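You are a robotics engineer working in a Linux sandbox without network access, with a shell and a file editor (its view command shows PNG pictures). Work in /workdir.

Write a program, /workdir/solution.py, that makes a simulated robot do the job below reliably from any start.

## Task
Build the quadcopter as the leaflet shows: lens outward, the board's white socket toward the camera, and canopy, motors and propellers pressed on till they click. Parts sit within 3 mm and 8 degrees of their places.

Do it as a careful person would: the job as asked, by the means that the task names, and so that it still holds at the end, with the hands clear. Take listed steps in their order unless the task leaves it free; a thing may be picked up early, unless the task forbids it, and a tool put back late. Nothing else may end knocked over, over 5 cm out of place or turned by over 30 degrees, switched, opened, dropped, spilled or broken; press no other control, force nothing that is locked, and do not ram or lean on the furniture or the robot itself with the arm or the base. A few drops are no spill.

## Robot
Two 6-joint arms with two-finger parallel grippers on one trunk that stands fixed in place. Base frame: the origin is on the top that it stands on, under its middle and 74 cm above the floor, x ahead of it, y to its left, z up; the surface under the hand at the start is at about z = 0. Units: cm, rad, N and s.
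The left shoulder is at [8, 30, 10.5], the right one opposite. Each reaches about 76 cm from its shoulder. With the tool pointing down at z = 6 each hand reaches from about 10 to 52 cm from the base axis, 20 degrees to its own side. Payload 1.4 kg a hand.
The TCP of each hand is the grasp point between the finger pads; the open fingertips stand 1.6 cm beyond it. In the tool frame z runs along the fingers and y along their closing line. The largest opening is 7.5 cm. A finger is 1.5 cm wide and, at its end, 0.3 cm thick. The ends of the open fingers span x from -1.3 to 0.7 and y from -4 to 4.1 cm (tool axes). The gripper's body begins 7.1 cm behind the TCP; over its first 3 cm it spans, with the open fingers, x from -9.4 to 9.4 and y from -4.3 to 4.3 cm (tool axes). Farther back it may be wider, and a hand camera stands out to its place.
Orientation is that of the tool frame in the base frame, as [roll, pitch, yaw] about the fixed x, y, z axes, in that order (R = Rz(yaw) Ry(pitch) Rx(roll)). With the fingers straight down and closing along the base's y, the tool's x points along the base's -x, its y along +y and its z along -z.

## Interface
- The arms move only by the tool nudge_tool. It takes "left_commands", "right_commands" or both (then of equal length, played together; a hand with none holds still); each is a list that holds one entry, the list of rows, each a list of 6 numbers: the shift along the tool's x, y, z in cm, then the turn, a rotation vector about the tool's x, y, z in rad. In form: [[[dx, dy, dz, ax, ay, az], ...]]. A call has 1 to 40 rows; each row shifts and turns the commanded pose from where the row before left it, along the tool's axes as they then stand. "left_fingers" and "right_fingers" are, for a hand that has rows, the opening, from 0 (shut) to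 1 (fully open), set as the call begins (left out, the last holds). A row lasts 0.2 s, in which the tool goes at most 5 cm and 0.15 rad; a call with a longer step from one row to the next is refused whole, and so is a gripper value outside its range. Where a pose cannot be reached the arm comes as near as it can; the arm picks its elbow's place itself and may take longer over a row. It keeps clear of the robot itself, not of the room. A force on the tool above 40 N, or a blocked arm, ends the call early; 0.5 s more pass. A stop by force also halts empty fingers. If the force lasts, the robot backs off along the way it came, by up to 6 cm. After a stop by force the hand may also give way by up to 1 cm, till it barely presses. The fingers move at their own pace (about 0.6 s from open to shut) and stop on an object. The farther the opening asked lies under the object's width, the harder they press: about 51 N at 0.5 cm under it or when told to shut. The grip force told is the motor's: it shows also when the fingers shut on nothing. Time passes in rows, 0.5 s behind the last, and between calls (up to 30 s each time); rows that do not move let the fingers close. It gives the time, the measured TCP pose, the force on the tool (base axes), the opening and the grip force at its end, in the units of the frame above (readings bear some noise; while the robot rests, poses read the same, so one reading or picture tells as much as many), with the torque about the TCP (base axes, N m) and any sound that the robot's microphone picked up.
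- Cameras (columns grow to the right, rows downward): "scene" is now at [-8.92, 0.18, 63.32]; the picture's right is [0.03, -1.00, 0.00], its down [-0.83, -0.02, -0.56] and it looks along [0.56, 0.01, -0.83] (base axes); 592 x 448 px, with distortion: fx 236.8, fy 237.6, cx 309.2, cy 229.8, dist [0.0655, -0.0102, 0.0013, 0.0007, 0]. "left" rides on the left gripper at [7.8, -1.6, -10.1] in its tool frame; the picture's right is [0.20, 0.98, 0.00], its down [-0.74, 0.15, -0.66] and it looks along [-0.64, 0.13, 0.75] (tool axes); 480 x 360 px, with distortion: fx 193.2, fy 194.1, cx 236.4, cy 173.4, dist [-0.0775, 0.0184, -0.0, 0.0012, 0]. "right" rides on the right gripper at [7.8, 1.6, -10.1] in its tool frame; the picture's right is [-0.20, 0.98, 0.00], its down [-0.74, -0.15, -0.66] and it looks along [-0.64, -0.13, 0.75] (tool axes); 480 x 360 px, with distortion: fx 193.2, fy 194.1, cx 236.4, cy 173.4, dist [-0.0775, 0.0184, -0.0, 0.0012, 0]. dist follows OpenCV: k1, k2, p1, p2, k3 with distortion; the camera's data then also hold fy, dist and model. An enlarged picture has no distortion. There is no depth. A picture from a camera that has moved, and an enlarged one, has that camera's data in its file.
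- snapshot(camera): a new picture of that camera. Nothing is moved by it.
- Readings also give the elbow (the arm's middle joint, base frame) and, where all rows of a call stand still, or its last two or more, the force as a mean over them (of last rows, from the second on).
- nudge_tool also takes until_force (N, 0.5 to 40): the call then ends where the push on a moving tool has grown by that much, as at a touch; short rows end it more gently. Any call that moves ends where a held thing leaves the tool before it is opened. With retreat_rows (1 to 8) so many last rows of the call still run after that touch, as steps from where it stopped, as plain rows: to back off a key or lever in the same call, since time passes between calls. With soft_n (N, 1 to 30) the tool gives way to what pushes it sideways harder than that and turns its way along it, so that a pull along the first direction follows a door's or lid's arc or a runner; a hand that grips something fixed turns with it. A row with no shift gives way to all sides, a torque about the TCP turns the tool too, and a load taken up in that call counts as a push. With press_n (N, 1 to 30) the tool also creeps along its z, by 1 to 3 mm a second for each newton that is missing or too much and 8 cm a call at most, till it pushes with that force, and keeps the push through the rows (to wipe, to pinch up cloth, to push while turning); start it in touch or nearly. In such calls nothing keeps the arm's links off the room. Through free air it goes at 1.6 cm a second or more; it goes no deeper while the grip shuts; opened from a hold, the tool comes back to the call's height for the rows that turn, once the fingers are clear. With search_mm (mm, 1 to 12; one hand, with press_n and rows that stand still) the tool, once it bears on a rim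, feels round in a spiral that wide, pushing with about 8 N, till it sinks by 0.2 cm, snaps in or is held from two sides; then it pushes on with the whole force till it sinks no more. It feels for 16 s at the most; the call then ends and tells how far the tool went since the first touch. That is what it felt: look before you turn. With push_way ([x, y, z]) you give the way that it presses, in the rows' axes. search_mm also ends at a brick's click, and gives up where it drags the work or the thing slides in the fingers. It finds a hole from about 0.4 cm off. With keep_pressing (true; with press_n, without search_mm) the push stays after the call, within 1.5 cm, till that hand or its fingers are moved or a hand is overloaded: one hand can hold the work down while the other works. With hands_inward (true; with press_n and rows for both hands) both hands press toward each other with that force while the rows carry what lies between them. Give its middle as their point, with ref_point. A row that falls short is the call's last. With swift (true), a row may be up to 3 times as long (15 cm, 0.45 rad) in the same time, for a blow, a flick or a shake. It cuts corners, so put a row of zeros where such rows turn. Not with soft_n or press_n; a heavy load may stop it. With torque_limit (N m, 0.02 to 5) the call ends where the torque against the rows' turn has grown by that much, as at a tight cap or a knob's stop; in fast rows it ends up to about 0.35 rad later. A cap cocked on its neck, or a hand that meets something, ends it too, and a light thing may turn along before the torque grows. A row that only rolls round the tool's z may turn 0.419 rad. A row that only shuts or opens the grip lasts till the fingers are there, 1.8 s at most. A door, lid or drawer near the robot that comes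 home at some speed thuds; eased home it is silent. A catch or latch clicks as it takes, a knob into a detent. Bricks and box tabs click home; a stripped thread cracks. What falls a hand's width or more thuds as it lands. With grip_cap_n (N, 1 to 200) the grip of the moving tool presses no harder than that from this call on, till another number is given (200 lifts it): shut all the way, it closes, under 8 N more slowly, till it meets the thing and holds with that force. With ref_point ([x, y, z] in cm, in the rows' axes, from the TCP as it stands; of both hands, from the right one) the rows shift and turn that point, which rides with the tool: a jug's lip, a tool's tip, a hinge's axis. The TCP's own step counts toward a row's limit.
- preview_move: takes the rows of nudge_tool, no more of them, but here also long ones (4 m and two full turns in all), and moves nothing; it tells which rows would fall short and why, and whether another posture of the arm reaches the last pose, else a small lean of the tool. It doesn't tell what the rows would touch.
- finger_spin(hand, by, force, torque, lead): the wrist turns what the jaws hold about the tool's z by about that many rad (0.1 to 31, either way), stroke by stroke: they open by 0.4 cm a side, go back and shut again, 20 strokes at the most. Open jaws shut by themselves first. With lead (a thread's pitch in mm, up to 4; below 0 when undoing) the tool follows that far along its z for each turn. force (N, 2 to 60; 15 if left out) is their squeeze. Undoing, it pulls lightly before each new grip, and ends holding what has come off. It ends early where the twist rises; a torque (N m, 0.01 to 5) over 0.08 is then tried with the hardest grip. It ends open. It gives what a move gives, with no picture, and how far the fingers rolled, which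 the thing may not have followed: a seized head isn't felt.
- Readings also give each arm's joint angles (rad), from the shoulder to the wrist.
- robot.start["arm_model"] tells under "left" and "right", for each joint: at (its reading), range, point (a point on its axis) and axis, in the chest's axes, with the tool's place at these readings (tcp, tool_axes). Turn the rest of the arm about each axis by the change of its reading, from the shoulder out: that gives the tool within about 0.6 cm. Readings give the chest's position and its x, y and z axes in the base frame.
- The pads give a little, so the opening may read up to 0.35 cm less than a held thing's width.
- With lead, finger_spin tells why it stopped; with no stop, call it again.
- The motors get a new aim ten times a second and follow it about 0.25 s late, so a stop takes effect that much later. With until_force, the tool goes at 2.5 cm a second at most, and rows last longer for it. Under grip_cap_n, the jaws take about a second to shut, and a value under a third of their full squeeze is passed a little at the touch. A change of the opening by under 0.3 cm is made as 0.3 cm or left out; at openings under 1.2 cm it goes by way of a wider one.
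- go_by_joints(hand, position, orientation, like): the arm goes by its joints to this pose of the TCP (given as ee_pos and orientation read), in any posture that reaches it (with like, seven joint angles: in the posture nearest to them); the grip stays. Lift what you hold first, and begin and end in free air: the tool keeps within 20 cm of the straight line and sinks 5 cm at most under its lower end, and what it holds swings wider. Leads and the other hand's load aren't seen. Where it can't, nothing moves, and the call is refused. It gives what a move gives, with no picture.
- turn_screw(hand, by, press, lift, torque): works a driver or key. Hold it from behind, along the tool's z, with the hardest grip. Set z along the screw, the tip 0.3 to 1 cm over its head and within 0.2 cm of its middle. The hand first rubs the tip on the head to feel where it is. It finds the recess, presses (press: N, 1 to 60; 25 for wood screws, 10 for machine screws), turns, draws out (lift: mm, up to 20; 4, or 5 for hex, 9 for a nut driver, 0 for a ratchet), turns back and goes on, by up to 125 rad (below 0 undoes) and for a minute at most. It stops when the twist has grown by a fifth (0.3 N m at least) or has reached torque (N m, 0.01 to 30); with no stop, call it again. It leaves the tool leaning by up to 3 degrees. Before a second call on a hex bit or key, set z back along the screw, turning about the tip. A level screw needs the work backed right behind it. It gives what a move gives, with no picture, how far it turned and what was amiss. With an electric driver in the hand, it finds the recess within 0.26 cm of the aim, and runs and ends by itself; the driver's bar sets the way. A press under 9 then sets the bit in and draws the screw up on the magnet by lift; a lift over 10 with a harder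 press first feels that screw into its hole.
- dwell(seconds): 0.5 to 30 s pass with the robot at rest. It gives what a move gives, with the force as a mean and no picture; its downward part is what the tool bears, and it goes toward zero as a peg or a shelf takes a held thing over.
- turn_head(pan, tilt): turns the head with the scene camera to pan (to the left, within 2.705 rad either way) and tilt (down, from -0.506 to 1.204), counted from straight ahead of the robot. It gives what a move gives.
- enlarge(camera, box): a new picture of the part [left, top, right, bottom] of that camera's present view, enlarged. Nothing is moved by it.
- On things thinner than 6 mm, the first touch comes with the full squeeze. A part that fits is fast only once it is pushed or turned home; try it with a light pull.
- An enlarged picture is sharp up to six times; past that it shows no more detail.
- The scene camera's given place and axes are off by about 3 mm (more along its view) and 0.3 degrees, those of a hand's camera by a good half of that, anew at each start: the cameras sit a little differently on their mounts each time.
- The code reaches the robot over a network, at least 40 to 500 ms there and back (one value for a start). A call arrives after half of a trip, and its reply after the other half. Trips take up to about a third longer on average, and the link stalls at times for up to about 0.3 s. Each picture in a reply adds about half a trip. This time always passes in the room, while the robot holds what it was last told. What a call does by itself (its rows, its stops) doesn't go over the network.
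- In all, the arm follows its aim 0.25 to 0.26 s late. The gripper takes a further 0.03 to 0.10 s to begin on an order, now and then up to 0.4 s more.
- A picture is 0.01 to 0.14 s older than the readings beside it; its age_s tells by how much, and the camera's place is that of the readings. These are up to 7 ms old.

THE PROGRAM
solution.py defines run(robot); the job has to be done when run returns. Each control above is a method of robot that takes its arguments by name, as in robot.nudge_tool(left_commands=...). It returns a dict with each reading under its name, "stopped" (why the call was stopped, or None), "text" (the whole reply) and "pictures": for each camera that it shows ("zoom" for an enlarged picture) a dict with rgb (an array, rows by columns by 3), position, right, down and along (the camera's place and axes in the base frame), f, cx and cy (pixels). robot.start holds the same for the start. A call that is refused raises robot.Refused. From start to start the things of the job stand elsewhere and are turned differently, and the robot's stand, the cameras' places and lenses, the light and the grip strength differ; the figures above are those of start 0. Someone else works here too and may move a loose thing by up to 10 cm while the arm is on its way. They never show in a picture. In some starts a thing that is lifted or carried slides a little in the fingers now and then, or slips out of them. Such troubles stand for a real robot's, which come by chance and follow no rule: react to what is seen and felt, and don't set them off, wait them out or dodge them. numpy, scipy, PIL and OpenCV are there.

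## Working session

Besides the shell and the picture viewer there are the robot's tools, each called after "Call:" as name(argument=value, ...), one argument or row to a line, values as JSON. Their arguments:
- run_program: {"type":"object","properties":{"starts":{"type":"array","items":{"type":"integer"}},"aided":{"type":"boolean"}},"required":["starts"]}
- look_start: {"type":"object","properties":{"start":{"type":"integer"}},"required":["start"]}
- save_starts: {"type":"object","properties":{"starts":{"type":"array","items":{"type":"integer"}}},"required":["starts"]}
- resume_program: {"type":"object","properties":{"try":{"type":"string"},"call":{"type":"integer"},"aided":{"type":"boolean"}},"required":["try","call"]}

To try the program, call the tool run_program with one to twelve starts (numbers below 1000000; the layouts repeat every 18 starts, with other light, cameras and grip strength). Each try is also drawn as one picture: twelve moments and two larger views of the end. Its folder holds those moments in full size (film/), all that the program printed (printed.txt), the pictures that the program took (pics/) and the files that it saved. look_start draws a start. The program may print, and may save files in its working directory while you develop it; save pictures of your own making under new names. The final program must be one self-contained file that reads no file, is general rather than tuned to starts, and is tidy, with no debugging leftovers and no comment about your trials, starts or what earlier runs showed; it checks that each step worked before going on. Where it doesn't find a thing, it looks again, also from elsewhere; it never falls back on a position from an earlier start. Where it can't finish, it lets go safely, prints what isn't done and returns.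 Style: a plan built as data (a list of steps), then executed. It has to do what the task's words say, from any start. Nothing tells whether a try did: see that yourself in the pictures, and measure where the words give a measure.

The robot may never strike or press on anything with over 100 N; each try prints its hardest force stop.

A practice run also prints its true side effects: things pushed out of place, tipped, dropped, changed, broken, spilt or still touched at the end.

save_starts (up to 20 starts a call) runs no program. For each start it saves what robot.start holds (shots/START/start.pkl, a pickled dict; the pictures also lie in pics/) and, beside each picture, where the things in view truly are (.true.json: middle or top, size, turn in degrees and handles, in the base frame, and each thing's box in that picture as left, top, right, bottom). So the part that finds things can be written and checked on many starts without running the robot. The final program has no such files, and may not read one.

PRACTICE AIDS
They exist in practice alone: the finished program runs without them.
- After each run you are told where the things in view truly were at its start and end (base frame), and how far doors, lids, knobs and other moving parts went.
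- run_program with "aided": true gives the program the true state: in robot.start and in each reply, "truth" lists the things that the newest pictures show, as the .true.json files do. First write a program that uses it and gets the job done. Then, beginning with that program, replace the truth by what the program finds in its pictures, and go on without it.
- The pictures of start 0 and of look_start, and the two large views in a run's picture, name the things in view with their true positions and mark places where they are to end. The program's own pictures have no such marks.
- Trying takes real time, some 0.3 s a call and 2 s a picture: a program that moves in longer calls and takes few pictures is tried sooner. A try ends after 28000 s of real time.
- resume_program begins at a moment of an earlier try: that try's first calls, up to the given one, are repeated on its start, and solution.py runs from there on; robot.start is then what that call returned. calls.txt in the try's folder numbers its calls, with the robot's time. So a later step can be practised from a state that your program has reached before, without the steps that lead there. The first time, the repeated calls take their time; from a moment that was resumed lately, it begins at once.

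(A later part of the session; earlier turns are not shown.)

```bash
cd /workdir; cat src/g_bench.py src/h_hands.py
```

```text
# ---------------------------------------------------------------- what the robot knows of the bench

class Bench:
    """The things on the bench as last seen, and the ways to look at them."""

    def __init__(self, robot, stock):
        self.robot, self.stock = robot, stock
        self.arms = [Arm(robot, side, robot.start["pictures"][side]) for side in SIDES]
        self.lens = robot.start["pictures"]["scene"]
        self.scene_camera = Picture(self.lens).pose
        self.things, self.frame = [Thing("robot", pose())], None

    def of_kind(self, kind):
        return [thing for thing in self.things if thing.kind == kind]

    def missing(self):
        return [kind for kind, count in self.stock.items() if len(self.of_kind(kind)) < count]

    def near(self, thing):
        """What may hide a part of a thing."""
        return [other for other in self.things if other is not thing and other.kind in SEEN
                and norm(other.middle - thing.middle) < other.shape.radius + thing.shape.radius + 3]

    def others(self, thing):
        return [other.body for other in self.near(thing)]

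    def put_frame(self, place):
        self.frame.place = place
        for thing in self.things:
            if thing.seat is not None:
                thing.place = place @ thing.seat

    def park(self, arm):
        if np.abs(arm.joints - PARKED).max() > 0.1:
            arm.follow(route(arm, PARKED, self.things, 4.5))

    def travel(self, arm, tool, **options):
        self.park(self.arms[arm is self.arms[0]])
        arm.follow(route(arm, arm.joints_for(tool), self.things, 3.0 if arm.load else 4.5), **options)
        if arm.load:
            arm.load.place = arm.tool @ arm.grip

    def hover_over(self, arm, point, height, roll, lean):
        """Takes an open hand high over a point, or as near to that as it gets."""
        turn = down(np.arctan2(*(point[:2] - shoulder(arm.sign)[:2])[::-1]) + roll) @ rot_y(lean)
        wanted = arm.joints_for(pose(point + 3 * turn[:, 0] + height * UP, turn))
        for inward, rise in itertools.product((0, 4, 8), (0, 5, 10)):
            view = arm.tool_at(lifted(arm, wanted, height + rise, inward))
            if clearance(apply(view, hand_points(arm.sign, 7.5)), self.things, 2.0) > 1.5:
                return self.travel(arm, view, opening=7.5)
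        raise Trouble(f"there is no room for the {arm.side} hand to look")

    # the whole bench

    def scene_view(self, boxes):
        return stitched([self.robot.enlarge(camera="scene", box=part)["pictures"]["zoom"] for part in boxes])

    def overview(self):
        corners = raw_pixels(self.lens, self.scene_camera, [(x, y, 0) for x in (-4, 27, 58) for y in (-52, 0, 52)])
        return balanced(self.scene_view(tile_boxes(self.lens, corners, 4)))

    @staticmethod
    def hand_overview(arm):
        boxes = tile_boxes(arm.lens, [(3, 3), np.array(arm.lens["rgb"].shape[1::-1]) - 3], 2)
        return balanced(stitched([arm.enlarged(part) for part in boxes]), [arm.fingers])

    def note_frame(self, picture, rise=0.02):
        """Looks for the frame, with what is built into it, in a picture. Tells whether it is there."""
        riders = [(thing.shape, thing.seat) for thing in self.things if thing.seat is not None]
        known = [thing for thing in self.things if thing is not self.frame and thing.seat is None]
        for sighting in sightings_of(picture, "frame", 1, known, riders, rise):
            if not self.frame:
                self.frame = Thing("frame", sighting.pose)
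                self.things.append(self.frame)
            shift, turn = sighting.pose[:2, 3] - self.frame.place[:2, 3], yaw_of(inv(self.frame.place) @ sighting.pose)
            if norm(shift) > 0.7 or abs(wrap(turn, PI)) > 0.04:
                self.put_frame(sighting.pose)
            return True
        return False

    def note_parts(self, picture, rise=0.02):
        for kind in sorted(self.missing(), key=lambda k: LOOKS[k].paint == "grey"):  # other parts have grey on them too
            count = self.stock[kind] - len(self.of_kind(kind))
            for sighting in sightings_of(picture, kind, count, self.things, (), rise):
                part = Thing(kind, sighting.pose)
                part.place = grounded(part, part.place, self.things)
                self.things.append(part)

    def note_furniture(self, picture):
        if not self.of_kind("leaflet") and (leaflet := leaflet_in(picture)) is not None:
            self.things.append(Thing("leaflet", leaflet))
        known = [thing for thing in self.things if thing.kind != "plank"]
        for plank in sightings_of(picture, "plank", 1, known):
            self.things = known + [Thing("plank", plank.pose)]
        if not self.frame and not self.of_kind("rest"):
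            for board in sightings_of(picture, "board", 1, self.things):
                if (rest := rest_under(picture, board.pose)) is not None:
                    self.things.append(Thing("rest", rest))

    def look_over(self):
        """Finds anew, with the scene camera, all that is not built in."""
        for arm in self.arms:
            self.park(arm)
        picture = self.overview()
        self.things = [t for t in self.things if t.seat is not None or t.kind not in ("fence", *KINDS)]
        self.note_furniture(picture)
        seen = self.note_frame(picture)
        self.note_parts(picture)
        self.things.append(Thing("fence", pose(), fence(self.things)))
        log('survey', picture, self.things)
        if not seen and not any(self.note_frame(view, 0.5) for view in self.tour()):
            raise Trouble("the frame is not to be seen")

    def tour(self):
        """Pictures of the bench from the hands' cameras, beginning with what the arms hide from the scene camera."""
        for (x, y), arm, roll in itertools.product(((22, 30), (22, 8), (40, 10), (38, 34)), self.arms, (1.2, -1.2)):
            try:
                self.hover_over(arm, np.array([x, arm.sign * y, 0.0]), 15, roll, 0)
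            except Trouble:
                continue
            yield self.hand_overview(arm)

    def look_for_missing(self):
        views = self.tour()
        while self.missing() and (view := next(views, None)):
            self.note_parts(view, 0.3)
            log('survey', view, self.things)

    # single things

    def find(self, arm, thing, span, doubt):
        """Fits a thing that lies within span of where it is thought to be."""
        others, shape = self.others(thing), thing.shape
        wide = arm.look(thing.middle, 2 * (shape.radius + span))
        start, _ = slide_onto(wide, shape, thing.place, span, others)
        fit = fit_edges([wide], shape, start, doubt, others, (18, 9, 4), thing.place)
        log('find', thing.kind, fit, thing.place, wide, shape, others)
        if fit.match < 0.55 or fit.seen < 30:
            raise Trouble(f"the {thing.kind} is not where it was")
        return fit.pose

    def find_frame(self, arm):
        self.put_frame(self.find(arm, self.frame, 1.5, np.array([1, 1, 0.4, 0.02, 0.02, 0.05])))

    def recognise(self, arm, part):
        """Finds out afresh how a loose part under a hand lies."""
        picture = arm.look(part.middle, 2 * part.shape.radius + 4)
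        floor = part.place[2, 3] - laid(part.shape, levelled(part.place[:3, :3]), 0, 0)[2, 3]
        sighting = Patch(picture, part.kind, picture.project(part.middle), self.near(part), floor=floor).best(0.3)
        log('recognise', part.kind, Fit(part.place if sighting.pose is None else sighting.pose, sighting.score, 0, 0), part.place, picture, part.shape, self.others(part))
        if sighting.score < 0.4:
            raise Trouble(f"the {part.kind} is not where it was")
        return min(twins(part.kind, sighting.pose), key=lambda twin: norm(step_between(part.place, twin)[3:]))

    def inspect(self, part):
        arm = self.arms[int(part.middle[1] < 0)]
        self.hover_over(arm, part.middle, 7, 0, 0)
        part.place = grounded(part, self.recognise(arm, part), self.near(part))

    def refit(self, picture, thing, doubt, reaches=(12, 6, 3)):
        others = self.others(thing)
        fit = fit_edges([picture], thing.shape, thing.place, doubt, others, reaches)
        log('refit', thing.kind, fit, thing.place, picture, thing.shape, others)
        if fit.match < 0.4 or fit.seen < 30:
            raise Trouble(f"the {thing.kind} is not where it should be")
        return fit.pose

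    def touch_up(self, picture, thing, doubt):
        """A better pose for a thing that has just been seen well, or else the old one."""
        others = self.others(thing)
        start, _ = slide_onto(picture, thing.shape, thing.place, 0.5, others)
        fit = fit_edges([picture], thing.shape, start, doubt, others, (10, 5, 3), thing.place)
        log('touch', thing.kind, fit, thing.place, picture, thing.shape, others)
        if fit.match < 0.25:
            raise Trouble(f"the {thing.kind} is no longer where it was")
        return fit.pose if fit.match > 0.4 and norm(fit.pose[:3, 3] - thing.place[:3, 3]) < 0.7 else thing.place

    # the arms' errors

    @staticmethod
    def find_mount(arm):
        """Learns how a hand's camera sits from its picture of the fingers."""
        picture, shape = arm.look(apply(arm.tool, (0, 0, -0.5)), 9), finger_shape(round(arm.width, 2), "black", 6)
        picture.hidden = []
        fit = fit_edges([picture], shape, arm.tool, np.array([0.2] * 3 + [0.003] * 3))
        log('fingers', arm.side, fit, arm.tool, picture, shape, [])
        if fit.match > 0.3:
            arm.mount = inv(fit.pose) @ picture.pose

    def calibrate(self, side):
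        """Learns the errors of an arm's readings from three views of the frame, which has to stay put meanwhile."""
        arm, true = self.arms[list(SIDES).index(side)], self.frame.place
        arm.errors, arm.doubt, arm.mount = np.zeros(9), FIRST_DOUBT.copy(), MOUNTS[side]
        for k, view in enumerate(((13, 0, 0), (9, 1.1, 0.15), (9, -1.1, -0.15))):
            self.hover_over(arm, true[:3, 3], *view)
            if k == 0:
                self.find_mount(arm)
            seen = self.find(arm, self.frame, 4.5 if k == 0 else 2.5, np.array([3, 3, 2, 0.08, 0.08, 0.1]))
            arm.learn(seen, true, [0.12, 0.12, 0.08, 0.005, 0.005, 0.008])
            log('errors', np.degrees(arm.errors[:6]), arm.errors[6:])
        self.park(arm)
        picture = Picture(self.scene_view([zoom_box(self.lens, self.scene_camera, self.frame.middle, 28)]))
        moved = step_between(true, self.refit(picture, self.frame, np.array([1, 1, 0.02, 0.001, 0.001, 0.1]), (8, 4, 3)))
        if norm(moved[:2]) > 0.25 or abs(moved[5]) > 0.025:
            raise Trouble("the frame has been moved")
# ---------------------------------------------------------------- taking, setting down and building in

GRIP = 35  # N
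TOUCH, STIFFNESS = 3.5, 25  # N that tell a touch, and N for each cm that a hand is told to go beyond it


def doubt_in_hand(tool, place, spreads):
    """The covariance of a held part's pose, from its spreads along the tool's axes and about the pads."""
    carry = np.kron(np.eye(2), tool[:3, :3])
    carry[:3, 3:] = np.cross(tool[:3, :3].T, place[:3, 3] - apply(tool, PAD)).T
    return carry @ np.diag(np.square(spreads)) @ carry.T


def is_holding(arm):
    return bool(arm.load) and arm.width > arm.held_width - 0.3


class Aims:
    """The odds of where a mouth lies, round where it is seen."""

    def __init__(self):
        ticks = np.linspace(-0.24, 0.24, 33)
        self.spots = mesh(ticks, ticks)
        self.odds = 1 / (1 + (self.spots ** 2).sum(-1) / 0.07 ** 2) ** 2

    def after_miss(self, landed):
        self.odds *= 1 - 0.8 * np.exp(-(np.linalg.norm(self.spots - landed, axis=-1) / 0.055) ** 4)
        return self.spots.reshape(-1, 2)[cv2.GaussianBlur(self.odds, (0, 0), 3).argmax()]


class Hands(Bench):
    """What the two arms can do with the things on the bench."""

    # the part in the hand

    @staticmethod
    def look_at_load(arm):
        return arm.look(apply(arm.tool @ arm.grip, arm.load.shape.middle), 2 * arm.load.shape.radius + 1.2)

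    def fit_load(self, arm, picture, spreads, search=False):
        """Fits the held part. With search, it is also looked for where it may have slid or swung to."""
        part, tool = arm.load, arm.tool
        if not is_holding(arm):
            raise Trouble(f"the {part.kind} slipped out of the fingers")
        part.place, others = tool @ arm.grip, self.others(part)
        doubt = doubt_in_hand(tool, part.place, spreads)
        fit = fit_edges([picture], part.shape, part.place, doubt, others, (12, 6, 3))
        if search:
            for swing in (0, -0.15, 0.15, -0.35, 0.35):
                start = tool @ pose(PAD, rot_y(swing)) @ pose(-PAD) @ arm.grip
                start, _ = slide_onto(picture, part.shape, start, 0.8, others)
                other = fit_edges([picture], part.shape, start, doubt * 4, others, (18, 9, 4, 3), part.place)
                fit = other if other.match > fit.match + 0.03 else fit
        log('search' if search else 'load', part.kind, fit, part.place, picture, part.shape, others)
        return fit

    def slide_of_load(self, arm, picture, search=False):
        """How far the held part has slid in a picture, and its fit."""
        part, fit = arm.load, self.fit_load(arm, picture, [0.1, 0.03, 0.1, 0.01, 0.1, 0.01], search)
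        before, after = (picture.project(apply(t, part.shape.outer)) for t in (part.place, fit.pose))
        slide = np.linalg.norm(after - before, axis=1).mean() / picture.scale(part.middle)
        log('slide', slide)
        return slide, fit

    def check_load(self, arm, picture=None):
        """Makes sure that the part is still held, and notes it if it has slid."""
        if picture:
            slide, fit = self.slide_of_load(arm, picture)
            if slide < 0.05 and fit.match > 0.4:
                return
        picture = self.look_at_load(arm)
        slide, fit = self.slide_of_load(arm, picture)
        if slide > 0.1 or fit.match < 0.45:
            slide, fit = self.slide_of_load(arm, picture, search=True)
        if fit.match < 0.35:
            raise Trouble(f"the {arm.load.kind} has shifted in the fingers")
        if slide > 0.03:
            arm.load.place, arm.grip = fit.pose, inv(arm.tool) @ fit.pose

    # taking and setting down

    def has_room(self, arm, tool, width, gap, part):
        things = [thing for thing in self.things if thing is not part]
        log('room', room(arm.joints_for(tool)), crowding_cost(arm, tool, width, gap, things, 0.5, -0.05))
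        return room(arm.joints_for(tool)) > -0.01 and crowding_cost(arm, tool, width, gap, things, 0.5, -0.05) < np.inf

    def reach_for(self, move, part):
        """Hovers over a part and looks at it. Tells whether it lies as the move was planned for."""
        arm, grasp, part.place = move.arm, move.grasp, move.start
        self.travel(arm, raised(part.place @ grasp.tool, HOVER), opening=grasp.width + 2 * GAP_TO_TAKE)
        seen = self.recognise(arm, part)
        part.place = grounded(part, seen, self.near(part))
        if (norm(step_between(move.start, seen)[3:]) > 0.2
                or not self.has_room(arm, part.place @ grasp.tool, grasp.width, GAP_TO_TAKE, part)):
            return False
        part.place = seen
        return True

    def take(self, move, part):
        arm, grasp = move.arm, move.grasp
        slant = 0.1 if part.kind in PROPELLERS or part.place[2, 3] > 1.6 else 0.015
        for height in (0.9, 0, 0, 0, 0):
            arm.glide(raised(part.place @ grasp.tool, height))
            picture = arm.look(part.middle, 2 * part.shape.radius + 1.2)
            part.place = self.touch_up(picture, part, np.array([0.2, 0.2, 0.15, slant, slant, 0.05]))
            miss = step_between(arm.tool, part.place @ grasp.tool)
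            log('miss', miss[:3], np.degrees(miss[3:]))
            if norm(miss[:2]) < 0.2 and abs(miss[2]) < 0.12:
                break
        arm.shut(GRIP)
        if abs(arm.width - grasp.width + 0.1) > 0.3:
            raise Trouble(f"the fingers did not close on the {part.kind}")
        arm.load, arm.grip, arm.held_width = part, inv(arm.tool) @ part.place, arm.width
        arm.grip[1, 3] -= apply(arm.grip, apply(grasp.tool, PAD))[1]
        arm.rise(HOVER)
        picture, spreads = self.look_at_load(arm), [0.1, 0.1, 0.1, 0.015, 0.03, 0.05]
        fit = self.fit_load(arm, picture, spreads)
        if fit.match < 0.45 or norm(fit.pose[:3, 3] - part.place[:3, 3]) > 0.15:
            fit = self.fit_load(arm, picture, spreads, search=True)
        if fit.match < 0.35:
            raise Trouble(f"the {part.kind} is not held as it should be")
        arm.grip = inv(arm.tool) @ fit.pose
        log('grip', step_between(inv(grasp.tool), arm.grip))

    @staticmethod
    def let_go(arm):
        arm.open(arm.width + 2 * GAP_TO_LEAVE + 0.1)
        arm.load = None
        arm.rise(HOVER)

    @staticmethod
    def push(arm, force, rows=8):
        arm.send([STILL] * rows, press_n=force, push_way=[float(v) for v in -arm.tool[2, :3]])

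    def land(self, move):
        """Feels the way down to the bench with the held part, and leaves it there."""
        arm, part = move.arm, move.arm.load
        lowest = apply(move.end, part.shape.outer)[:, 2].min()
        arm.glide(raised(move.end @ inv(arm.grip), 0.6 - lowest), until_force=12)
        self.push(arm, 2)
        log('landed', step_between(move.end, arm.tool @ arm.grip))
        self.let_go(arm)
        part.place = move.rest

    def set_down(self, move):
        arm, part = move.arm, move.arm.load
        self.travel(arm, raised(move.end @ inv(arm.grip), HOVER))
        self.check_load(arm)
        self.land(move)
        part.place = grounded(part, self.recognise(arm, part), self.near(part))

    def put_away(self, arm):
        """Lays the held part on a free spot. As the frame may have been moved, it is looked for first."""
        part = arm.load
        arm.rise(max(7.5 - apply(arm.tool @ arm.grip, part.shape.outer)[:, 2].min(), 0.1))
        part.place = arm.tool @ arm.grip
        if not self.note_frame(self.hand_overview(arm), 0.3):
            self.note_frame(self.overview())
        move = Planner([], part, self.frame.place, self.things).put_away(arm)
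        if not move:
            raise Trouble(f"there is no free spot for the {part.kind}")
        self.travel(arm, raised(move.end @ inv(arm.grip), HOVER))
        self.land(move)

    def free_hands(self):
        for arm in self.arms:
            if is_holding(arm):
                self.put_away(arm)
            elif arm.load or arm.tool[2, 3] < 8:
                self.let_go(arm)

    # building in

    def see_load(self, arm, seat):
        """The held part's pose in the frame, as the hand's camera sees the two now."""
        arm.load.place = arm.tool @ arm.grip
        picture = arm.look(apply(self.frame.place, seat[:3, 3] * 0.75), 12)
        self.put_frame(self.refit(picture, self.frame, np.array([0.3, 0.3, 0.1, 0.004, 0.004, 0.03])))
        self.check_load(arm, picture)
        place = inv(self.frame.place) @ arm.tool @ arm.grip
        log('miss', step_between(seat, place)[:3], np.degrees(step_between(seat, place)[3:]), 'F', arm.force)
        return place

    def hold_over(self, arm, seat, height):
        arm.come_down(raised(self.frame.place @ seat, height) @ inv(arm.grip), 0.9)

    def line_up(self, arm, seat, height, allowed):
        for _ in range(3):
            self.hold_over(arm, seat, height)
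            if norm(step_between(seat, self.see_load(arm, seat))[:2]) < allowed:
                break

    @staticmethod
    def sink(arm, floor, free):
        """Goes down till the load bears on something or is as low as floor; free is the force read in free air."""
        for _ in range(int(((arm.tool @ arm.grip)[2, 3] - floor) / 0.2) + 3):
            if arm.force[2] - free > TOUCH or (arm.tool @ arm.grip)[2, 3] < floor:
                break
            arm.rise(-0.2)

    def enter(self, arm, seat):
        """Gets the part into its seat. Each touch on the rim tells its true height and one place where the mouth isn't."""
        part, kind = arm.load, KINDS[arm.load.kind]
        self.line_up(arm, seat, kind.clear, 0.3)
        self.line_up(arm, seat, kind.mouth + 0.35, 0.15)
        free, aims, aim, height = arm.force[2], Aims(), seat, kind.mouth - 0.2
        for _ in range(14):
            self.hold_over(arm, aim, height)
            self.sink(arm, (self.frame.place @ aim)[2, 3] - 0.2, free)
            place = self.see_load(arm, seat)
            top = (place[2, 3] - seat[2, 3]) + np.abs(place[2, :2]) @ kind.foot
            log('ENTER', part.kind, top)
            if top < (kind.mouth + kind.proud) / 2:
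                return free
            sight = place[:3, 3] - apply(inv(self.frame.place) @ arm.tool, arm.mount[:3, 3])
            seeming = pose(sight / sight[2] * np.clip(top - kind.mouth, -0.25, 0.25)) @ seat
            aim = pose((*aims.after_miss(place[:2, 3] - seeming[:2, 3]), 0)) @ seeming
            height = kind.mouth + np.clip((arm.force[2] - free - TOUCH) / STIFFNESS, 0, 0.3)
            log('blocked at', place[:2, 3] - seeming[:2, 3], 'next', aim[:2, 3] - seeming[:2, 3])
        raise Trouble(f"the {part.kind} does not go in")

    def click(self, arm):
        """Presses ever harder till the part is heard to click."""
        for force in (12, 20, 30):
            if "snap" not in arm.heard:
                self.push(arm, force)
        self.push(arm, 1)
        if "snap" not in arm.heard:
            arm.send(arm.rows_through(arm.line(arm.tool, raised(arm.tool, -2), 0.15)), until_force=36)
            self.push(arm, 1)
        if "snap" not in arm.heard:
            raise Trouble(f"the {arm.load.kind} does not click")

    def check_seated(self, arm, part):
        """Looks at a part that has been let go in its seat, and notes just where it sits."""
        self.find_frame(arm)
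        picture = arm.look(part.middle, 2 * part.shape.radius + 1.5)
        miss = step_between(part.place, self.refit(picture, part, np.array([0.2] * 3 + [0.1] * 3), (16, 8, 4)))
        log('SEATED', part.kind, miss[:3], np.degrees(miss[3:]))
        if norm(miss[:2]) > 0.25 or abs(miss[2]) > 0.25 or norm(miss[3:5]) > 0.06 or abs(miss[5]) > 0.1:
            raise Trouble(f"the {part.kind} does not sit right")
        part.place = self.refit(picture, part, np.array([0.1, 0.1, 0.005, 0.001, 0.001, 0.03]))
        part.seat = inv(self.frame.place) @ part.place

    def build_in(self, move):
        arm, part, seat = move.arm, move.arm.load, inv(self.frame.place) @ move.end
        clicks = KINDS[part.kind].proud > 0
        self.travel(arm, raised(move.end @ inv(arm.grip), HOVER))
        self.check_load(arm)
        self.find_frame(arm)
        if not self.has_room(arm, self.frame.place @ seat @ inv(arm.grip), arm.width, 0.2, part):
            raise Trouble(f"the {part.kind} does not go in as it is held")
        arm.heard = ""
        free = self.enter(arm, seat)
        if clicks:
            self.click(arm)
        else:
            arm.rise(np.clip((arm.force[2] - free) / STIFFNESS, 0, 0.3))
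        part.seat, arm.load = seat, None
        self.put_frame(self.frame.place)
        self.let_go(arm)
        try:
            self.check_seated(arm, part)
        except Trouble:
            if not clicks:  # what has clicked is home, and would not come off again without the frame
                part.seat = None
                raise
```

```bash
cd /workdir; cat src/i_job.py src/f_survey.py
```

```text
# ---------------------------------------------------------------- the job

Step = namedtuple("Step", "name action arguments")
ATTEMPTS = 8


class Job(Hands):
    """The kinds of step that the plan is made of."""

    def __init__(self, robot, stock):
        super().__init__(robot, stock)
        self.failed = []  # the moves of the present step that did not come off

    def built_in(self, kind, place):
        return [part for part in self.of_kind(kind) if part.seat is not None and norm(part.seat[:2, 3] - place[:2]) < 1]

    def next_move(self, kind, seat):
        loose = [part for part in self.of_kind(kind) if part.seat is None]
        loose.sort(key=lambda p: (not is_upright(p.place), norm(p.middle - seat[:3, 3])))
        for look_closer, part in itertools.product((False, True), loose):
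            if look_closer:
                self.inspect(part)
            if move := Planner(self.arms, part, seat, self.things, self.failed).next_move():
                log('MOVE', move.arm.side, move.rest is not None, np.degrees(lean_of(move.start @ move.grasp.tool)), np.degrees(lean_of(move.end @ move.grasp.tool)), move.cost)
                return part, move
        raise Trouble(f"no {kind} is within reach" if loose else f"no {kind} is to be seen")

    def build(self, kind, place, base=None):
        """Builds a part in at a place in the frame, or squarely on the base part that sits there."""
        place, yaw = np.array(place, float), 0.0
        for part in self.built_in(base, place):
            place[:2], yaw = part.seat[:2, 3], 0 if base == "motor" else yaw_of(part.seat)
        for _ in range(8):
            if self.built_in(kind, place):
                return
            part, move = self.next_move(kind, self.frame.place @ pose(place, rot_z(yaw)))
            self.failed.append(move)
            if self.reach_for(move, part):
                self.take(move, part)
                if move.rest is None:
                    self.build_in(move)
                else:
                    self.set_down(move)
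                self.failed.pop()
        if not self.built_in(kind, place):
            raise Trouble(f"no way was found to get the {kind} to its place")

    def check_all(self):
        """With the hands clear: the quadcopter is there as a whole, and no part of it lies about."""
        for arm in self.arms:
            self.park(arm)
        picture = self.overview()
        if not self.note_frame(picture):
            raise Trouble("the quadcopter is not to be seen")
        log('survey', picture, self.things)
        for kind in self.stock:
            if sightings_of(picture, kind, 1, self.things):
                raise Trouble(f"a loose {kind} lies on the bench")

    def start_afresh(self):
        self.free_hands()
        self.look_over()
        if all(arm.errors.any() for arm in self.arms):
            self.look_for_missing()

    def see_through(self, step):
        """Does a step, starting afresh after each trouble. Tells whether it got done."""
        self.failed = []
        for attempt in range(ATTEMPTS):
            try:
                if attempt:
                    self.start_afresh()
                step.action(self, *step.arguments)
                return True
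            except (Trouble, self.robot.Refused, ValueError, LookupError, cv2.error) as trouble:
                print(f"{step.name}: {trouble}")
                log('Trouble', trouble, '' if isinstance(trouble, Trouble) else __import__('traceback').format_exc())
        return False

    def give_up(self):
        for tidy in (self.free_hands, *(partial(self.park, arm) for arm in self.arms)):
            try:
                tidy()
            except Trouble as trouble:
                print(f"while clearing away: {trouble}")


# The corners of the frame as seen with its nose ahead, and the colour of the propeller on each.
ROTORS = [("front right", -CUP, -CUP, "orange"), ("front left", CUP, -CUP, "blue"),
          ("rear left", CUP, CUP, "orange"), ("rear right", -CUP, CUP, "blue")]
PLAN = [
    Step("look over the bench", Job.look_over, ()),
    *(Step(f"calibrate the {side} arm", Job.calibrate, (side,)) for side in SIDES),
    Step("look for hidden parts", Job.look_for_missing, ()),
    Step("battery into its tray", Job.build, ("battery", (0, 0, DECK))),
    Step("board onto the posts, socket to the nose", Job.build, ("board", (0, 0, 3.43))),
    Step("canopy over the board", Job.build, ("canopy", (0, 0, 3.2), "board")),
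    Step("camera into its pocket, lens outward", Job.build, ("camera", (0, POCKET, DECK))),
    *(Step(f"{name} motor", Job.build, ("motor", (x, y, 1.6))) for name, x, y, _ in ROTORS),
    *(Step(f"{name} propeller", Job.build, (colour, (x, y, 3.8), "motor")) for name, x, y, colour in ROTORS),
    Step("check the whole, hands clear", Job.check_all, ())]


def run(robot):
    job = Job(robot, Counter(step.arguments[0] for step in PLAN if step.action is Job.build))
    for index, step in enumerate(PLAN):
        log('=====', step.name, job)
        if not job.see_through(step):
            job.give_up()
            print("Not done:", "; ".join(step.name for step in PLAN[index:]))
            return
    print("The quadcopter is built.")
# ---------------------------------------------------------------- recognising things in a picture

# paint gives a kind away, on an area in cm2 at least; a sighting of it needs a least score;
# ways: the attitudes in which it can lie, each with the yaw after which it looks the same again.
Looks = namedtuple("Looks", "paint area least ways")
FLAT, ON_SIDE, ON_END, OVER = np.eye(3), rot_y(PI / 2), rot_x(PI / 2), rot_x(PI)
PROPELLER_WAYS = [(FLAT, PI), (ON_END, 2 * PI), (OVER, PI)]
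LOOKS = {
    "frame": Looks("teal", 12, 0.45, [(FLAT, 2 * PI)]),
    "plank": Looks("pine", 40, 0.45, [(FLAT, PI)]),
    "battery": Looks("yellow", 2, 0.4, [(FLAT, PI), (ON_SIDE, PI), (ON_END, PI)]),
    "board": Looks("green", 2, 0.35, [(FLAT, 2 * PI)]),
    "canopy": Looks("white", 5, 0.65, [(FLAT, PI / 2), (ON_END, 2 * PI), (OVER, PI / 2)]),
    "camera": Looks("grey", 1.5, 0.55, [(turn, 2 * PI) for turn in (FLAT, ON_SIDE, ON_SIDE.T, ON_END.T, OVER)]),
    "motor": Looks("red", 0.5, 0.38, [(FLAT, 0), (ON_SIDE, 2 * PI)]),
    "orange": Looks("orange", 1.5, 0.45, PROPELLER_WAYS), "blue": Looks("blue", 1.5, 0.45, PROPELLER_WAYS)}
SEEN = ("frame", "plank", "rest", *KINDS)
Sighting = namedtuple("Sighting", "score pose")


def stitched(tiles):
    """One picture from enlarged ones of a camera that stood still."""
    f = tiles[0]["f"]
    first = np.min([-np.array([t["cx"], t["cy"]]) * f / t["f"] for t in tiles], 0)
    last = np.max([(np.array(t["rgb"].shape[1::-1]) - (t["cx"], t["cy"])) * f / t["f"] for t in tiles], 0)
    width, height = (last - first).astype(int)
    rgb = np.zeros((height, width, 3), np.uint8)
    for t in tiles:
        shift = -(np.array([t["cx"], t["cy"]]) - 0.5) * f / t["f"] - first - 0.5
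        cv2.warpAffine(np.asarray(t["rgb"], np.uint8), np.c_[np.eye(2) * f / t["f"], shift], (width, height), rgb,
                       cv2.INTER_LINEAR, cv2.BORDER_TRANSPARENT)
    return dict(tiles[0], rgb=rgb, cx=-first[0], cy=-first[1])


def mesh(xs, ys):
    return np.stack(np.meshgrid(xs, ys), -1)


def bench_pixels(picture, xs, ys):
    return picture.project(np.dstack([mesh(xs, ys), np.zeros((len(ys), len(xs)))]))


def balanced(data, hidden=()):
    """A picture whose brightness and colour cast are set by the wood of the bench."""
    picture = Picture(data)
    pixels = bench_pixels(picture, np.arange(10.0, 45), np.arange(-40.0, 40))
    wood = sample(picture.rgb, pixels)[picture.inside(pixels)]
    gain = np.array([114, 84, 54]) / np.maximum(np.median(wood, axis=0), 1) if len(wood) > 50 else np.ones(3)
    return Picture(data, gain.mean() * np.clip(gain / gain.mean(), 0.88, 1.12), hidden)


def leaflet_in(picture):
    """Finds the leaflet by the straight white edge that it stands on, which is nearer than that of the wall."""
    xs, ys = np.arange(25, 75, 0.25), np.arange(-60, 60, 0.25)
    white = sample(picture.paint("white"), bench_pixels(picture, xs, ys))
    edge = np.roll(cv2.blur(white, (6, 1)), -6, 1) - np.roll(cv2.blur(white, (6, 1)), 6, 1)
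    length = cv2.blur(edge, (1, 168))
    beyond = sum(np.roll(cv2.blur(np.abs(edge), (1, 16)), shift, 0) for shift in both(94))
    scores = np.where(length > 0.35, length - 0.1 * beyond - 0.02 * xs, -9)
    row, column = np.unravel_index(scores.argmax(), scores.shape)
    if length[row, column] < 0.35:
        return None
    start = pose((xs[column] + 9.65, ys[row], 0))
    return fit_edges([picture], SHAPES["leaflet"], start, np.array([1, 2, 0.01, 0.001, 0.001, 0.05]), (), (14, 7, 4)).pose


def rest_under(picture, board):
    """The rest that a board lies on, if the picture shows one; the board was taken to lie on the bench."""
    x, y, height = picture.on_level(picture.project(board[:3, 3]), 1.3)
    start = pose((x, y, 0), board[:3, :3])
    fit = fit_edges([picture], SHAPES["rest"], start, np.array([0.3, 0.3, 0.01, 0.001, 0.001, 0.05]),
                    [(SHAPES["board"], raised(start, height))], (5, 3))
    log('rest', fit.match)
    return fit.pose if fit.match > 0.3 else None


def uncovered(picture, things):
    """Where a picture shows something other than these things and what rides with its camera."""
    masks = {}
    for kind, (shape, place) in [(t.kind, t.body) for t in things] + [("hand", body) for body in picture.hidden]:
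        for solid in shape.solids * (kind not in ("fence", "rest")):
            corners = apply(place, solid.corners)
            if apply(inv(picture.pose), corners)[:, 2].min() > 1:
                paint = solid.paint if kind in SEEN else None
                if paint not in masks:
                    masks[paint] = np.zeros(picture.rgb.shape[:2], np.uint8)
                cv2.fillConvexPoly(masks[paint], cv2.convexHull(picture.project(corners).round().astype(np.int32)), 1)
    free = picture.rgb.max(-1) > 0
    for paint, mask in masks.items():
        if paint is None or paint in PAINTS and paint != "pine":
            free &= ~((cv2.dilate(mask, np.ones((5, 5), np.uint8)) > 0) & (paint is None or picture.paint(paint) > 0.2))
    return np.uint8(free)


class Patch:
    """The part of a picture round a pixel, to try there how well a kind of thing explains its colours."""

    def __init__(self, picture, kind, pixel, known, riders=(), floor=None):
        self.picture, self.kind, self.shape, self.riders = picture, kind, SHAPES[kind], riders
        self.others = [thing.body for thing in known if thing.kind in SEEN]
        self.pixel, self.floor = pixel, floor or 0.0
        if kind in KINDS and floor is None:
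            depth = picture.look_up(pixel[None], self.others)[0][0]
            self.floor = (picture.pose[2, 3] + depth * picture.rays(pixel)[2]) if depth < np.inf else 0.0
        self.scale = picture.scale(picture.on_level(pixel, self.floor + self.shape.middle[2]))
        self.pitch = max(self.shape.radius * self.scale / 36, 1.0)
        self.play, rim, size = (int(length * self.scale / self.pitch) + 1
                                for length in (0.35 * self.shape.radius + 0.8, 0.4, 1.25 * self.shape.radius))
        self.brush = np.ones((2 * rim + 1, 2 * rim + 1), np.uint8)
        half = size + rim + self.play
        self.grid = pixel + self.pitch * mesh(*[np.arange(-half, half + 1)] * 2)
        self.free = np.float32(sample(uncovered(picture, known), self.grid) * picture.inside(self.grid))
        self.maps = {}

    def paint(self, name):
        if name not in self.maps:
            self.maps[name] = sample(self.picture.paint(name), self.grid)
        return self.maps[name]

    def place(self, turn, pixel):
        level = laid(self.shape, turn, 0, 0)
        x, y, _ = self.picture.on_level(pixel, apply(level, self.shape.middle)[2] + self.floor)
        return pose((x, y, self.floor)) @ level

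    def rate(self, place):
        """The area that a pose explains, less what speaks against it, at the best shift; its own area; that shift."""
        window = self.grid[self.play:-self.play, self.play:-self.play]
        offset = self.picture.project(apply(place, self.shape.middle)) - self.pixel
        bodies = [(self.shape, place)] + [(shape, place @ seat) for shape, seat in self.riders]
        paints = self.picture.look_up(window.reshape(-1, 2) + offset, bodies)[2].reshape(window.shape[:2])
        covered = np.float32(paints != "")
        ring = cv2.dilate(covered, self.brush) - covered
        scores = -cv2.matchTemplate(self.paint(LOOKS[self.kind].paint) * self.free, ring, cv2.TM_CCORR)
        for name in PAINTS.keys() & set(paints[covered > 0].tolist()):
            scores += cv2.matchTemplate((2 * self.paint(name) - 1) * self.free, np.float32(paints == name), cv2.TM_CCORR)
        row, column = np.unravel_index(scores.argmax(), scores.shape)
        shown = (covered * self.free[row:row + len(covered), column:column + len(covered)]).sum()
        shift = self.pitch * (np.array([column, row]) - self.play)
        return scores.max(), max(shown, 0.4 * covered.sum(), 1), self.pixel + shift

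    def guesses(self):
        """(score, area, pose) for the yaws and attitudes that explain more than their neighbours do, best first."""
        found = []
        for attitude, period in LOOKS[self.kind].ways:
            yaws = np.arange(0, max(period - 0.01, 0.01), PI / (24 if self.shape.radius > 4 else 12))
            turns = [rot_z(yaw) @ attitude for yaw in yaws]
            rated = [self.rate(self.place(turn, self.pixel)) for turn in turns]
            found += [(score, area, self.place(turns[k], pixel)) for k, (score, area, pixel) in enumerate(rated)
                      if score >= max(rated[k - 1][0], rated[(k + 1) % len(rated)][0])]
        return sorted(found, key=lambda guess: -guess[0])

    def best(self, rise=0.02):
        """The pose that fits colours and edges best. rise: how unsure the height of the bench is in this picture."""
        guesses, sightings = self.guesses(), []
        top, area, _ = guesses[0]
        slant = 0.15 if self.kind in PROPELLERS or self.floor > 1.4 else 0.05 * rise
        doubt = np.array([1, 1, rise + 2 * slant, slant, slant, 0.2])
        reach = round((0.3 + 0.05 * self.shape.radius) * self.scale) + 1
        for score, _, start in guesses[:6]:
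            if score > max(0.5 * top, 0.1 * area):
                others = self.others + [(shape, start @ seat) for shape, seat in self.riders]
                fit = fit_edges([self.picture], self.shape, start, doubt, others, (reach, max(reach // 2, 3), 3))
                unusual = self.kind != "motor" and not is_upright(start)
                sightings.append(Sighting((self.rate(fit.pose)[0] / area + fit.match) / 2 - 0.1 * unusual, fit.pose))
                log('guess', self.kind, sightings[-1].score, 2 * sightings[-1].score - fit.match, fit.match, fit.pose)
        return max(sightings, key=lambda sighting: sighting.score, default=Sighting(0, None))


def blobs(picture, kind, known):
    """The middles of the unexplained patches of a kind's paint that are on the bench and about its size."""
    looks, shape = LOOKS[kind], SHAPES[kind]
    mask = (picture.paint(looks.paint, 1.5) > 0.6) * uncovered(picture, known)
    _, _, stats, pixels = cv2.connectedComponentsWithStats(mask)
    points = picture.on_level(pixels[1:], shape.middle[2])
    return [tuple(pixel) for count, pixel, point in zip(stats[1:, cv2.CC_STAT_AREA], pixels[1:], points)
            if looks.area < count / picture.scale(point) ** 2 < 12 * shape.radius ** 2
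            and -8 < point[0] < 66 and abs(point[1]) < 58]


def sightings_of(picture, kind, count, known, riders=(), rise=0.02):
    """Up to count things of a kind in a picture, other than the known ones."""
    found, rated = [], {}
    while len(found) < count:
        pixels = blobs(picture, kind, known)
        for pixel in set(pixels) - rated.keys():
            rated[pixel] = Patch(picture, kind, np.array(pixel), known, riders).best(rise)
        best = max((rated[pixel] for pixel in pixels), key=lambda sighting: sighting.score, default=Sighting(0, None))
        if best.score < LOOKS[kind].least:
            break
        found.append(best)
        known = known + [Thing(kind, best.pose)]
    return found
```

```bash
cd /workdir; cat src/c_fitting.py; cat tmp/k1.py tmp/k2.py; cat dev/exp3.py
```

```text
# ---------------------------------------------------------------- pictures

def chroma(rgb):
    """Log ratios of red and of blue to green, and the log brightness."""
    log = np.log(np.asarray(rgb, np.float32) + 8)
    return log[..., 0] - log[..., 1], log[..., 2] - log[..., 1], log.max(-1)


def ramp(value, low, high):
    return np.clip((value - low) / (high - low), 0, 1)


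def neutral(u, v, y):
    return ramp(u - v - 0.15 * ramp(y, 4.1, 3.7), 0.36, 0.2) * ramp(u, -0.35, -0.2) * ramp(v, 0.4, 0.25)


def shiny_orange(u, v, y):
    return ramp(y, 5.05, 5.25) * ramp(u + 0.4 * v, 0.1, 0.17) * ramp(v, -0.05, -0.15)


# How much a colour looks like each paint, from 0 to 1.
PAINTS = {
    "teal": lambda u, v, y: ramp(u, -0.25, -0.55) * ramp(v, -0.28, -0.14) * ramp(v, 0.5, 0.35),
    "green": lambda u, v, y: ramp(u, -0.2, -0.5) * ramp(v, -0.1, -0.22),
    "blue": lambda u, v, y: ramp(v + 0.15 * ramp(y, 5, 5.3), 0.27, 0.45),
    "yellow": lambda u, v, y: ramp(v, -0.75, -1.05) * ramp(u, 0.6, 0.45),
    "orange": lambda u, v, y: np.maximum(ramp(u, 0.45, 0.65) * ramp(v, -0.3, -0.5), shiny_orange(u, v, y)),
    "red": lambda u, v, y: ramp(u, 0.3, 0.6) * ramp(u + v, 0.15, 0.4),
    "white": lambda u, v, y: neutral(u, v, y) * ramp(y, 4.2, 4.6),
    "grey": neutral,
    "black": lambda u, v, y: neutral(u, v, y) * ramp(y, 4.5, 4.1),
    "pine": lambda u, v, y: ramp(y - u - v, 5.15, 5.33) * ramp(v, -0.15, -0.3) * ramp(np.abs(u + 0.4 * v), 0.15, 0.1),
}


class Picture:
    """An undistorted picture with its camera's pose; `hidden` lists (shape, pose) of what rides with the camera."""

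    def __init__(self, data, gain=1.0, hidden=()):
        self.rgb = np.asarray(data["rgb"], np.float32) * np.float32(gain)
        self.height, self.width = self.rgb.shape[:2]
        self.f, self.centre = float(data["f"]), np.array([data["cx"], data["cy"]], float) - 0.5
        left, _, right = np.linalg.svd(np.array([data["right"], data["down"], data["along"]], float).T)
        self.pose = pose(data["position"], left @ right)
        self.hidden = list(hidden)
        self.smooth = cv2.GaussianBlur(self.rgb, (0, 0), 0.9)
        self.chroma = chroma(self.smooth)
        self.maps = {}

    def paint(self, name, blur=0):
        if (name, blur) not in self.maps:
            self.maps[name, blur] = (cv2.GaussianBlur(self.paint(name), (0, 0), blur) if blur
                                     else PAINTS[name](*self.chroma).astype(np.float32))
        return self.maps[name, blur]

    def project(self, points):
        local = apply(inv(self.pose), points)
        return local[..., :2] / np.maximum(local[..., 2:], 1e-3) * self.f + self.centre

    def rays(self, pixels):
        flat = (np.asarray(pixels, float) - self.centre) / self.f
        return unit(np.concatenate([flat, np.ones_like(flat[..., :1])], -1)) @ self.pose[:3, :3].T

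    def on_level(self, pixels, height):
        rays = self.rays(pixels)
        return self.pose[:3, 3] + rays * ((height - self.pose[2, 3]) / np.minimum(rays[..., 2:], -1e-3))

    def inside(self, pixels, border=3):
        return ((pixels >= border) & (pixels <= np.array([self.width, self.height]) - 1 - border)).all(-1)

    def scale(self, point):
        """Pixels per cm at a point."""
        return self.f / max((point - self.pose[:3, 3]) @ self.pose[:3, 2], 1.0)

    def look_up(self, pixels, scene):
        """What the rays through pixels meet first: distance, index into scene, paint and normal."""
        rays, count = self.rays(pixels), len(pixels)
        depth, body = np.full(count, np.inf), np.full(count, -1)
        paint, normal = np.full(count, "", "U8"), np.zeros((count, 3))
        for i, (shape, place) in enumerate(scene):
            d, solid, n = shape.cast(apply(inv(place), self.pose[:3, 3]), rays @ place[:3, :3])
            hit = d < depth
            depth[hit], body[hit], paint[hit] = d[hit], i, shape.paints[solid[hit]]
            normal[hit] = n[hit] @ place[:3, :3].T
        return depth, body, paint, normal


def sample(image, pixels):
    pixels = np.asarray(pixels, np.float32)
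    return cv2.remap(image, pixels[..., 0], pixels[..., 1], cv2.INTER_LINEAR, borderMode=cv2.BORDER_REPLICATE)


# ---------------------------------------------------------------- fitting shapes to the edges in pictures

Outline = namedtuple("Outline", "points pixels normals inner outer weights")
Fit = namedtuple("Fit", "pose match seen spread")


def outline(picture, shape, place, others=(), count=500, border=3):
    """Points on the edges that a picture would show of a shape, with the paints on their two sides."""
    eye = apply(inv(place), picture.pose[:3, 3])
    facing = np.einsum("efk,ek->ef", shape.faces, eye - shape.ends.mean(1)) > 0
    edges = np.flatnonzero((facing[:, 0] != facing[:, 1]) | (facing.all(1) & shape.sharp))
    ends = picture.project(apply(place, shape.ends[edges]))
    near = ((ends.max(1) > -40) & (ends.min(1) < np.array([picture.width, picture.height]) + 40)).all(1)
    lengths = np.minimum(np.linalg.norm(ends[:, 1] - ends[:, 0], axis=1), 2000) * near
    total = np.cumsum(lengths)
    marks = np.arange(1.0, total[-1], max(total[-1] / (2 * count), 2.0))
    index = np.searchsorted(total, marks)
    share = ((total[index] - marks) / lengths[index])[:, None]
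    chosen = edges[index]
    points = apply(place, shape.ends[chosen, 0] * share + shape.ends[chosen, 1] * (1 - share))
    pixels = picture.project(points)
    normals = unit(ends[index, 1] - ends[index, 0])[:, ::-1] * (1, -1)
    outward = picture.project(points + 0.01 * shape.faces[chosen].sum(1) @ place[:3, :3].T) - pixels
    normals *= np.where((outward * normals).sum(1) < 0, -1, 1)[:, None]
    keep = picture.inside(pixels, border)
    points, pixels, normals, chosen = points[keep], pixels[keep], normals[keep], chosen[keep]

    scene = [(shape, place), *others, *picture.hidden]
    reach = np.linalg.norm(points - picture.pose[:3, 3], axis=1)
    offset = normals * (0.012 * picture.f / reach)[:, None]
    depth_in, body_in, inner, normal_in = picture.look_up(pixels - offset, scene)
    depth_out, body_out, outer, normal_out = picture.look_up(pixels + offset, scene)
    keep = (body_in == 0) & (np.abs(depth_in - reach) < 0.25) & ((body_out <= 0) | (depth_out > reach))
    same = inner == outer
    flush = same & ((normal_in * normal_out).sum(1) > 0.9) & (np.abs(depth_out - reach) < 0.25)
    keep &= ~flush & (np.minimum(depth_out, depth_in) > reach - 0.25) & (outer != "finger")
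    weights = np.where(same, 0.3, 1.0) * np.where(shape.faint[shape.owner[chosen]], 0.3, 1.0)
    return Outline(points[keep], pixels[keep], normals[keep], inner[keep], outer[keep], weights[keep])


def paint_step(picture, line, inside, outside, blur=0):
    """How well the paints at pixels inside and outside the outline's points differ as they should."""
    result = np.zeros(inside.shape[:2], np.float32)
    for inner, outer in set(zip(line.inner, line.outer)):
        rows = (line.inner == inner) & (line.outer == outer)
        signs = [(name, sign) for name, sign in ((inner, 1), (outer, -1)) if name in PAINTS and inner != outer]
        for name, sign in signs:
            image = picture.paint(name, blur)
            result[rows] += sign * (sample(image, inside[rows]) - sample(image, outside[rows])) / len(signs)
    return result


def edge_candidates(picture, line, reach, keep=4):
    """The likeliest edges along each normal of an outline: their offsets in pixels and their strengths."""
    steps = np.arange(-reach - 2, reach + 3)
    along = line.pixels[:, None] + steps[:, None] * line.normals[:, None]
    side = 1.2 * line.normals[:, None, ::-1] * (1, -1)
    profile = sum(sample(picture.smooth, along + k * side) for k in (-1, 0, 1)) / 3
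    slope = np.linalg.norm(profile[:, 2:] - profile[:, :-2], axis=2)
    before, middle, after = slope[:, :-2], slope[:, 1:-1], slope[:, 2:]
    spots, gap = along[:, 2:-2], 2.5 * line.normals[:, None]
    painted = np.isin(line.inner, list(PAINTS)) & (line.inner != line.outer)
    likely = np.where(painted[:, None], 0.08 + np.clip(paint_step(picture, line, spots - gap, spots + gap), 0, 1), 0.6)
    dimness = np.clip(np.sqrt(60 / (profile[:, 2:-2].mean(2) + 8)), 1, 2)
    strength = ramp(middle * dimness, 2, 14) * likely * ((middle >= before) & (middle > after) & picture.inside(spots))
    peak = steps[2:-2] + np.clip(0.5 * (before - after) / np.minimum(before - 2 * middle + after, -1e-6), -0.5, 0.5)
    best = np.argsort(-strength, axis=1)[:, :keep]
    return np.take_along_axis(peak, best, 1), np.take_along_axis(strength, best, 1)


def slopes(picture, line, centre):
    """How far each point of an outline moves along its normal as the shape shifts and turns about centre."""
    local = apply(inv(picture.pose), line.points)
    push = np.c_[line.normals, -(line.normals * local[:, :2]).sum(1) / local[:, 2]] * (picture.f / local[:, 2:])
    push = push @ picture.pose[:3, :3].T
    return np.c_[push, np.cross(line.points - centre, push)]


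def fit_edges(pictures, shape, start, doubt, others=(), reaches=(12, 5, 3), expected=None, count=500):
    """Moves a shape till its edges lie on those in the pictures. doubt: the spread (6) round the expected pose."""
    place, expected = start, start if expected is None else expected
    prior = np.diag(1 / np.square(doubt)) if np.ndim(doubt) == 1 else np.linalg.inv(doubt)
    for reach in reaches:
        lines = [(p, line) for p in pictures if len((line := outline(p, shape, place, others, count)).points)]
        if not lines:
            return Fit(place, 0.0, 0, np.linalg.inv(prior))
        found = [edge_candidates(p, line, reach) for p, line in lines]
        offsets, strengths = np.vstack([f[0] for f in found]), np.vstack([f[1] for f in found])
        jacobian = np.vstack([slopes(p, line, place[:3, 3]) for p, line in lines])
        weights = np.concatenate([line.weights for _, line in lines])
        trust = weights * min(1.0, 60 / weights.sum())
        drift, step = step_between(expected, place), np.zeros(6)
        for width in np.geomspace(reach / 1.5, max(reach / 6, 0.9), 8).repeat(2):
            votes = strengths * np.exp(-0.5 * ((offsets - (jacobian @ step)[:, None]) / width) ** 2)
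            support = votes.sum(1)
            aim = (votes * offsets).sum(1) / (support + 1e-9)
            pull = trust * support / (support + 0.15) / max(width / 1.5, 0.7) ** 2
            information = jacobian.T @ (jacobian * pull[:, None]) + prior
            step = np.linalg.solve(information, jacobian.T @ (pull * aim) - prior @ drift)
        place = stepped(place, step)
    match = float(weights @ np.minimum(2 * support, 1) / weights.sum())
    return Fit(place, match, float(weights.sum()), np.linalg.inv(information))


def slide_onto(picture, shape, start, span, others=()):
    """Shifts a shape across the view, by up to span cm, to where its paints show best. Gives the pose and a score."""
    middle = apply(start, shape.middle)
    scale = picture.scale(middle)
    line = outline(picture, shape, start, others, count=200, border=-span * scale)
    rows = np.flatnonzero(np.isin(line.inner, list(PAINTS)) & (line.inner != line.outer))
    if len(rows) < 8:
        return start, 0.0
    line = Outline(*(field[rows] for field in line))
    pitch = max(0.12 * scale, span * scale / 16, 1.5)
    ticks = np.arange(-round(span * scale / pitch), round(span * scale / pitch) + 1) * pitch
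    shifts = np.stack(np.meshgrid(ticks, ticks), -1).reshape(-1, 2)
    spots, gap = line.pixels[:, None] + shifts, 1.2 * pitch * line.normals[:, None]
    steps = paint_step(picture, line, spots - gap, spots + gap, max(round(pitch / 2), 1)) * picture.inside(spots)
    scores = line.weights @ steps / line.weights.sum()
    best = np.argmax(scores * (1 - 0.15 * (shifts ** 2).sum(1) / (span * scale) ** 2))
    eye = picture.pose[:3, 3]
    moved = eye + picture.rays(picture.project(middle) + shifts[best]) * norm(middle - eye)
    return pose(moved - middle) @ start, float(scores[best])
import sys,re; sys.path.insert(0,'/workdir/dev')
from devtools import *
P=pickle.load(open('/workdir/runs/025_start9/probe.pkl','rb'))
def parse(t):
    m=re.search(r'\(row (\d+): (.*?); short by ([\d.]+) cm and ([\d.]+)',t); return m and (int(m[1]),m[2],float(m[3]),float(m[4]))
if __name__=='__main__':
    print(Counter((p[0],p[1],(parse(p[4]) or (0,''))[1][-16:],(parse(p[4]) or (0,''))[0]) for p in P).most_common(40))
    for p in [p for p in P if parse(p[4])][:5]: print(p[4][:420])
import sys; sys.path.insert(0,'/workdir/tmp')
from k1 import *
M=np.diag([1,-1,1,1.])
B=[];F=[];O=[]
for sign,op,T,track,text,j0 in P:
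    r=parse(text); mir=lambda T:T if sign>0 else M@T@M
    if not r: F.append((op,mir(T),track[-1])); continue
    a,b=forward(sign,track[r[0]-2]),forward(sign,track[r[0]-1]); st=step_between(a,b); k=1-r[2]/max(norm(st[:3]),1e-3)
    if k<0 or r[2]<0.05: continue
    X=stepped(a,st*k); (B if 'body' in r[1] else O).append((op,mir(X),inverse(sign,X),r[0]))
if __name__=='__main__':
    sh=SHAPES['robot']
    def near(op,T):
        pts=apply(T,hp:=hand_points(1,op)); d=np.array([(pts@s.planes[:,:3].T+s.planes[:,3]).max(1) for s in sh.solids]); i,j=np.unravel_index(d.argmin(),d.shape); return d[i,j],i,hp[j],pts[j]
    nb=[near(b[0],b[1]) for b in B]; nf=[near(f[0],f[1]) for f in F]
    for i in range(len(sh.solids)):
        print(i,'boundary',len(x:=[n[0] for n in nb if n[1]==i]),np.percentile(x,[0,10,50,90,100]).round(1) if x else '','free',len(x:=[n[0] for n in nf if n[1]==i]),np.percentile(x,[0,5,10,50]).round(1) if x else '')
    im=np.full((900,1000,3),255,'u1'); px=lambda p:(int(500-p[1]*9),int(600-p[0]*14*9/14*1.0-0))
    for s in sh.solids: cv2.polylines(im,[cv2.convexHull(np.array([px(c) for c in s.corners],np.int32))],True,(0,0,0))
    for f in F: cv2.circle(im,px(f[1][:3,3]),2,(0,170,0),-1)
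    for b in B: cv2.circle(im,px(b[1][:3,3]),3,(0,0,255) if b[1][2,3]<6 else (255,0,255),-1)
    for b in O: cv2.circle(im,px(b[1][:3,3]),3,(255,0,0),-1)
    cv2.imwrite('/workdir/tmp/a.png',im[280:700])
    for b,n in sorted(zip(B,nb),key=lambda x:-x[1][0])[:14]: print(b[1][:3,3].round(1),'x',b[1][:3,0].round(1),'z',b[1][:3,2].round(1),'d%.1f'%n[0],n[1],n[2].round(1),'j',b[2].round(1))
import sys,re,time; sys.path.insert(0,'/workdir/dev')
import devtools as D
from devtools import *
D.log=lambda *a:None
def go(robot):
    arms=[Arm(robot,s,robot.start['pictures'][s]) for s in SIDES]; rng=np.random.default_rng(1); out=[]; t0=time.time()
    for a in arms: a.follow(a.arc(a.joints,PARKED,4.5))
    for a,N,op in((arms[0],1100,3.0),(arms[1],400,3.0),(arms[0],300,7.5)):
        a.send([STILL]*3,op); n=0
        while n<N and time.time()-t0<1500:
            p=np.array([rng.uniform(-6,32),a.sign*rng.uniform(-30,48),rng.uniform(1.5,5)])
            if min(norm(p[:2]-(6,30)),norm(p[:2]-(6,-30)),norm(p[:2])+6)>25: continue
            T=pose(p,down(rng.uniform(-PI,PI))@rot_y(rng.uniform(-.8,.8)))
            js=[a.joints_for(raised(T,h)) for h in(0,4,8,12)]
            if min(map(room,js))<0.06: continue
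            d=distance_to(apply(T,hand_points(a.sign,op)),[Thing('robot',pose())],20)
            if d<-3 or d>12: continue
            mid=js[-1].copy(); mid[1:]=PARKED[1:]
            track=list(np.linspace(a.joints,mid,5)[1:])+list(np.linspace(mid,js[-1],9)[1:])+js[2::-1]
            try: r=robot.preview_move(**{a.side+'_commands':[a.rows_through(track)]})
            except robot.Refused as e: print('refused',e); n+=1; continue
            out.append((a.sign,op,T,np.array(track),r['text'],a.joints)); n+=1
            if len(out)<4: print(r['text'][:400])
    pickle.dump(out,open('probe.pkl','wb')); print(len(out),time.time()-t0)
```

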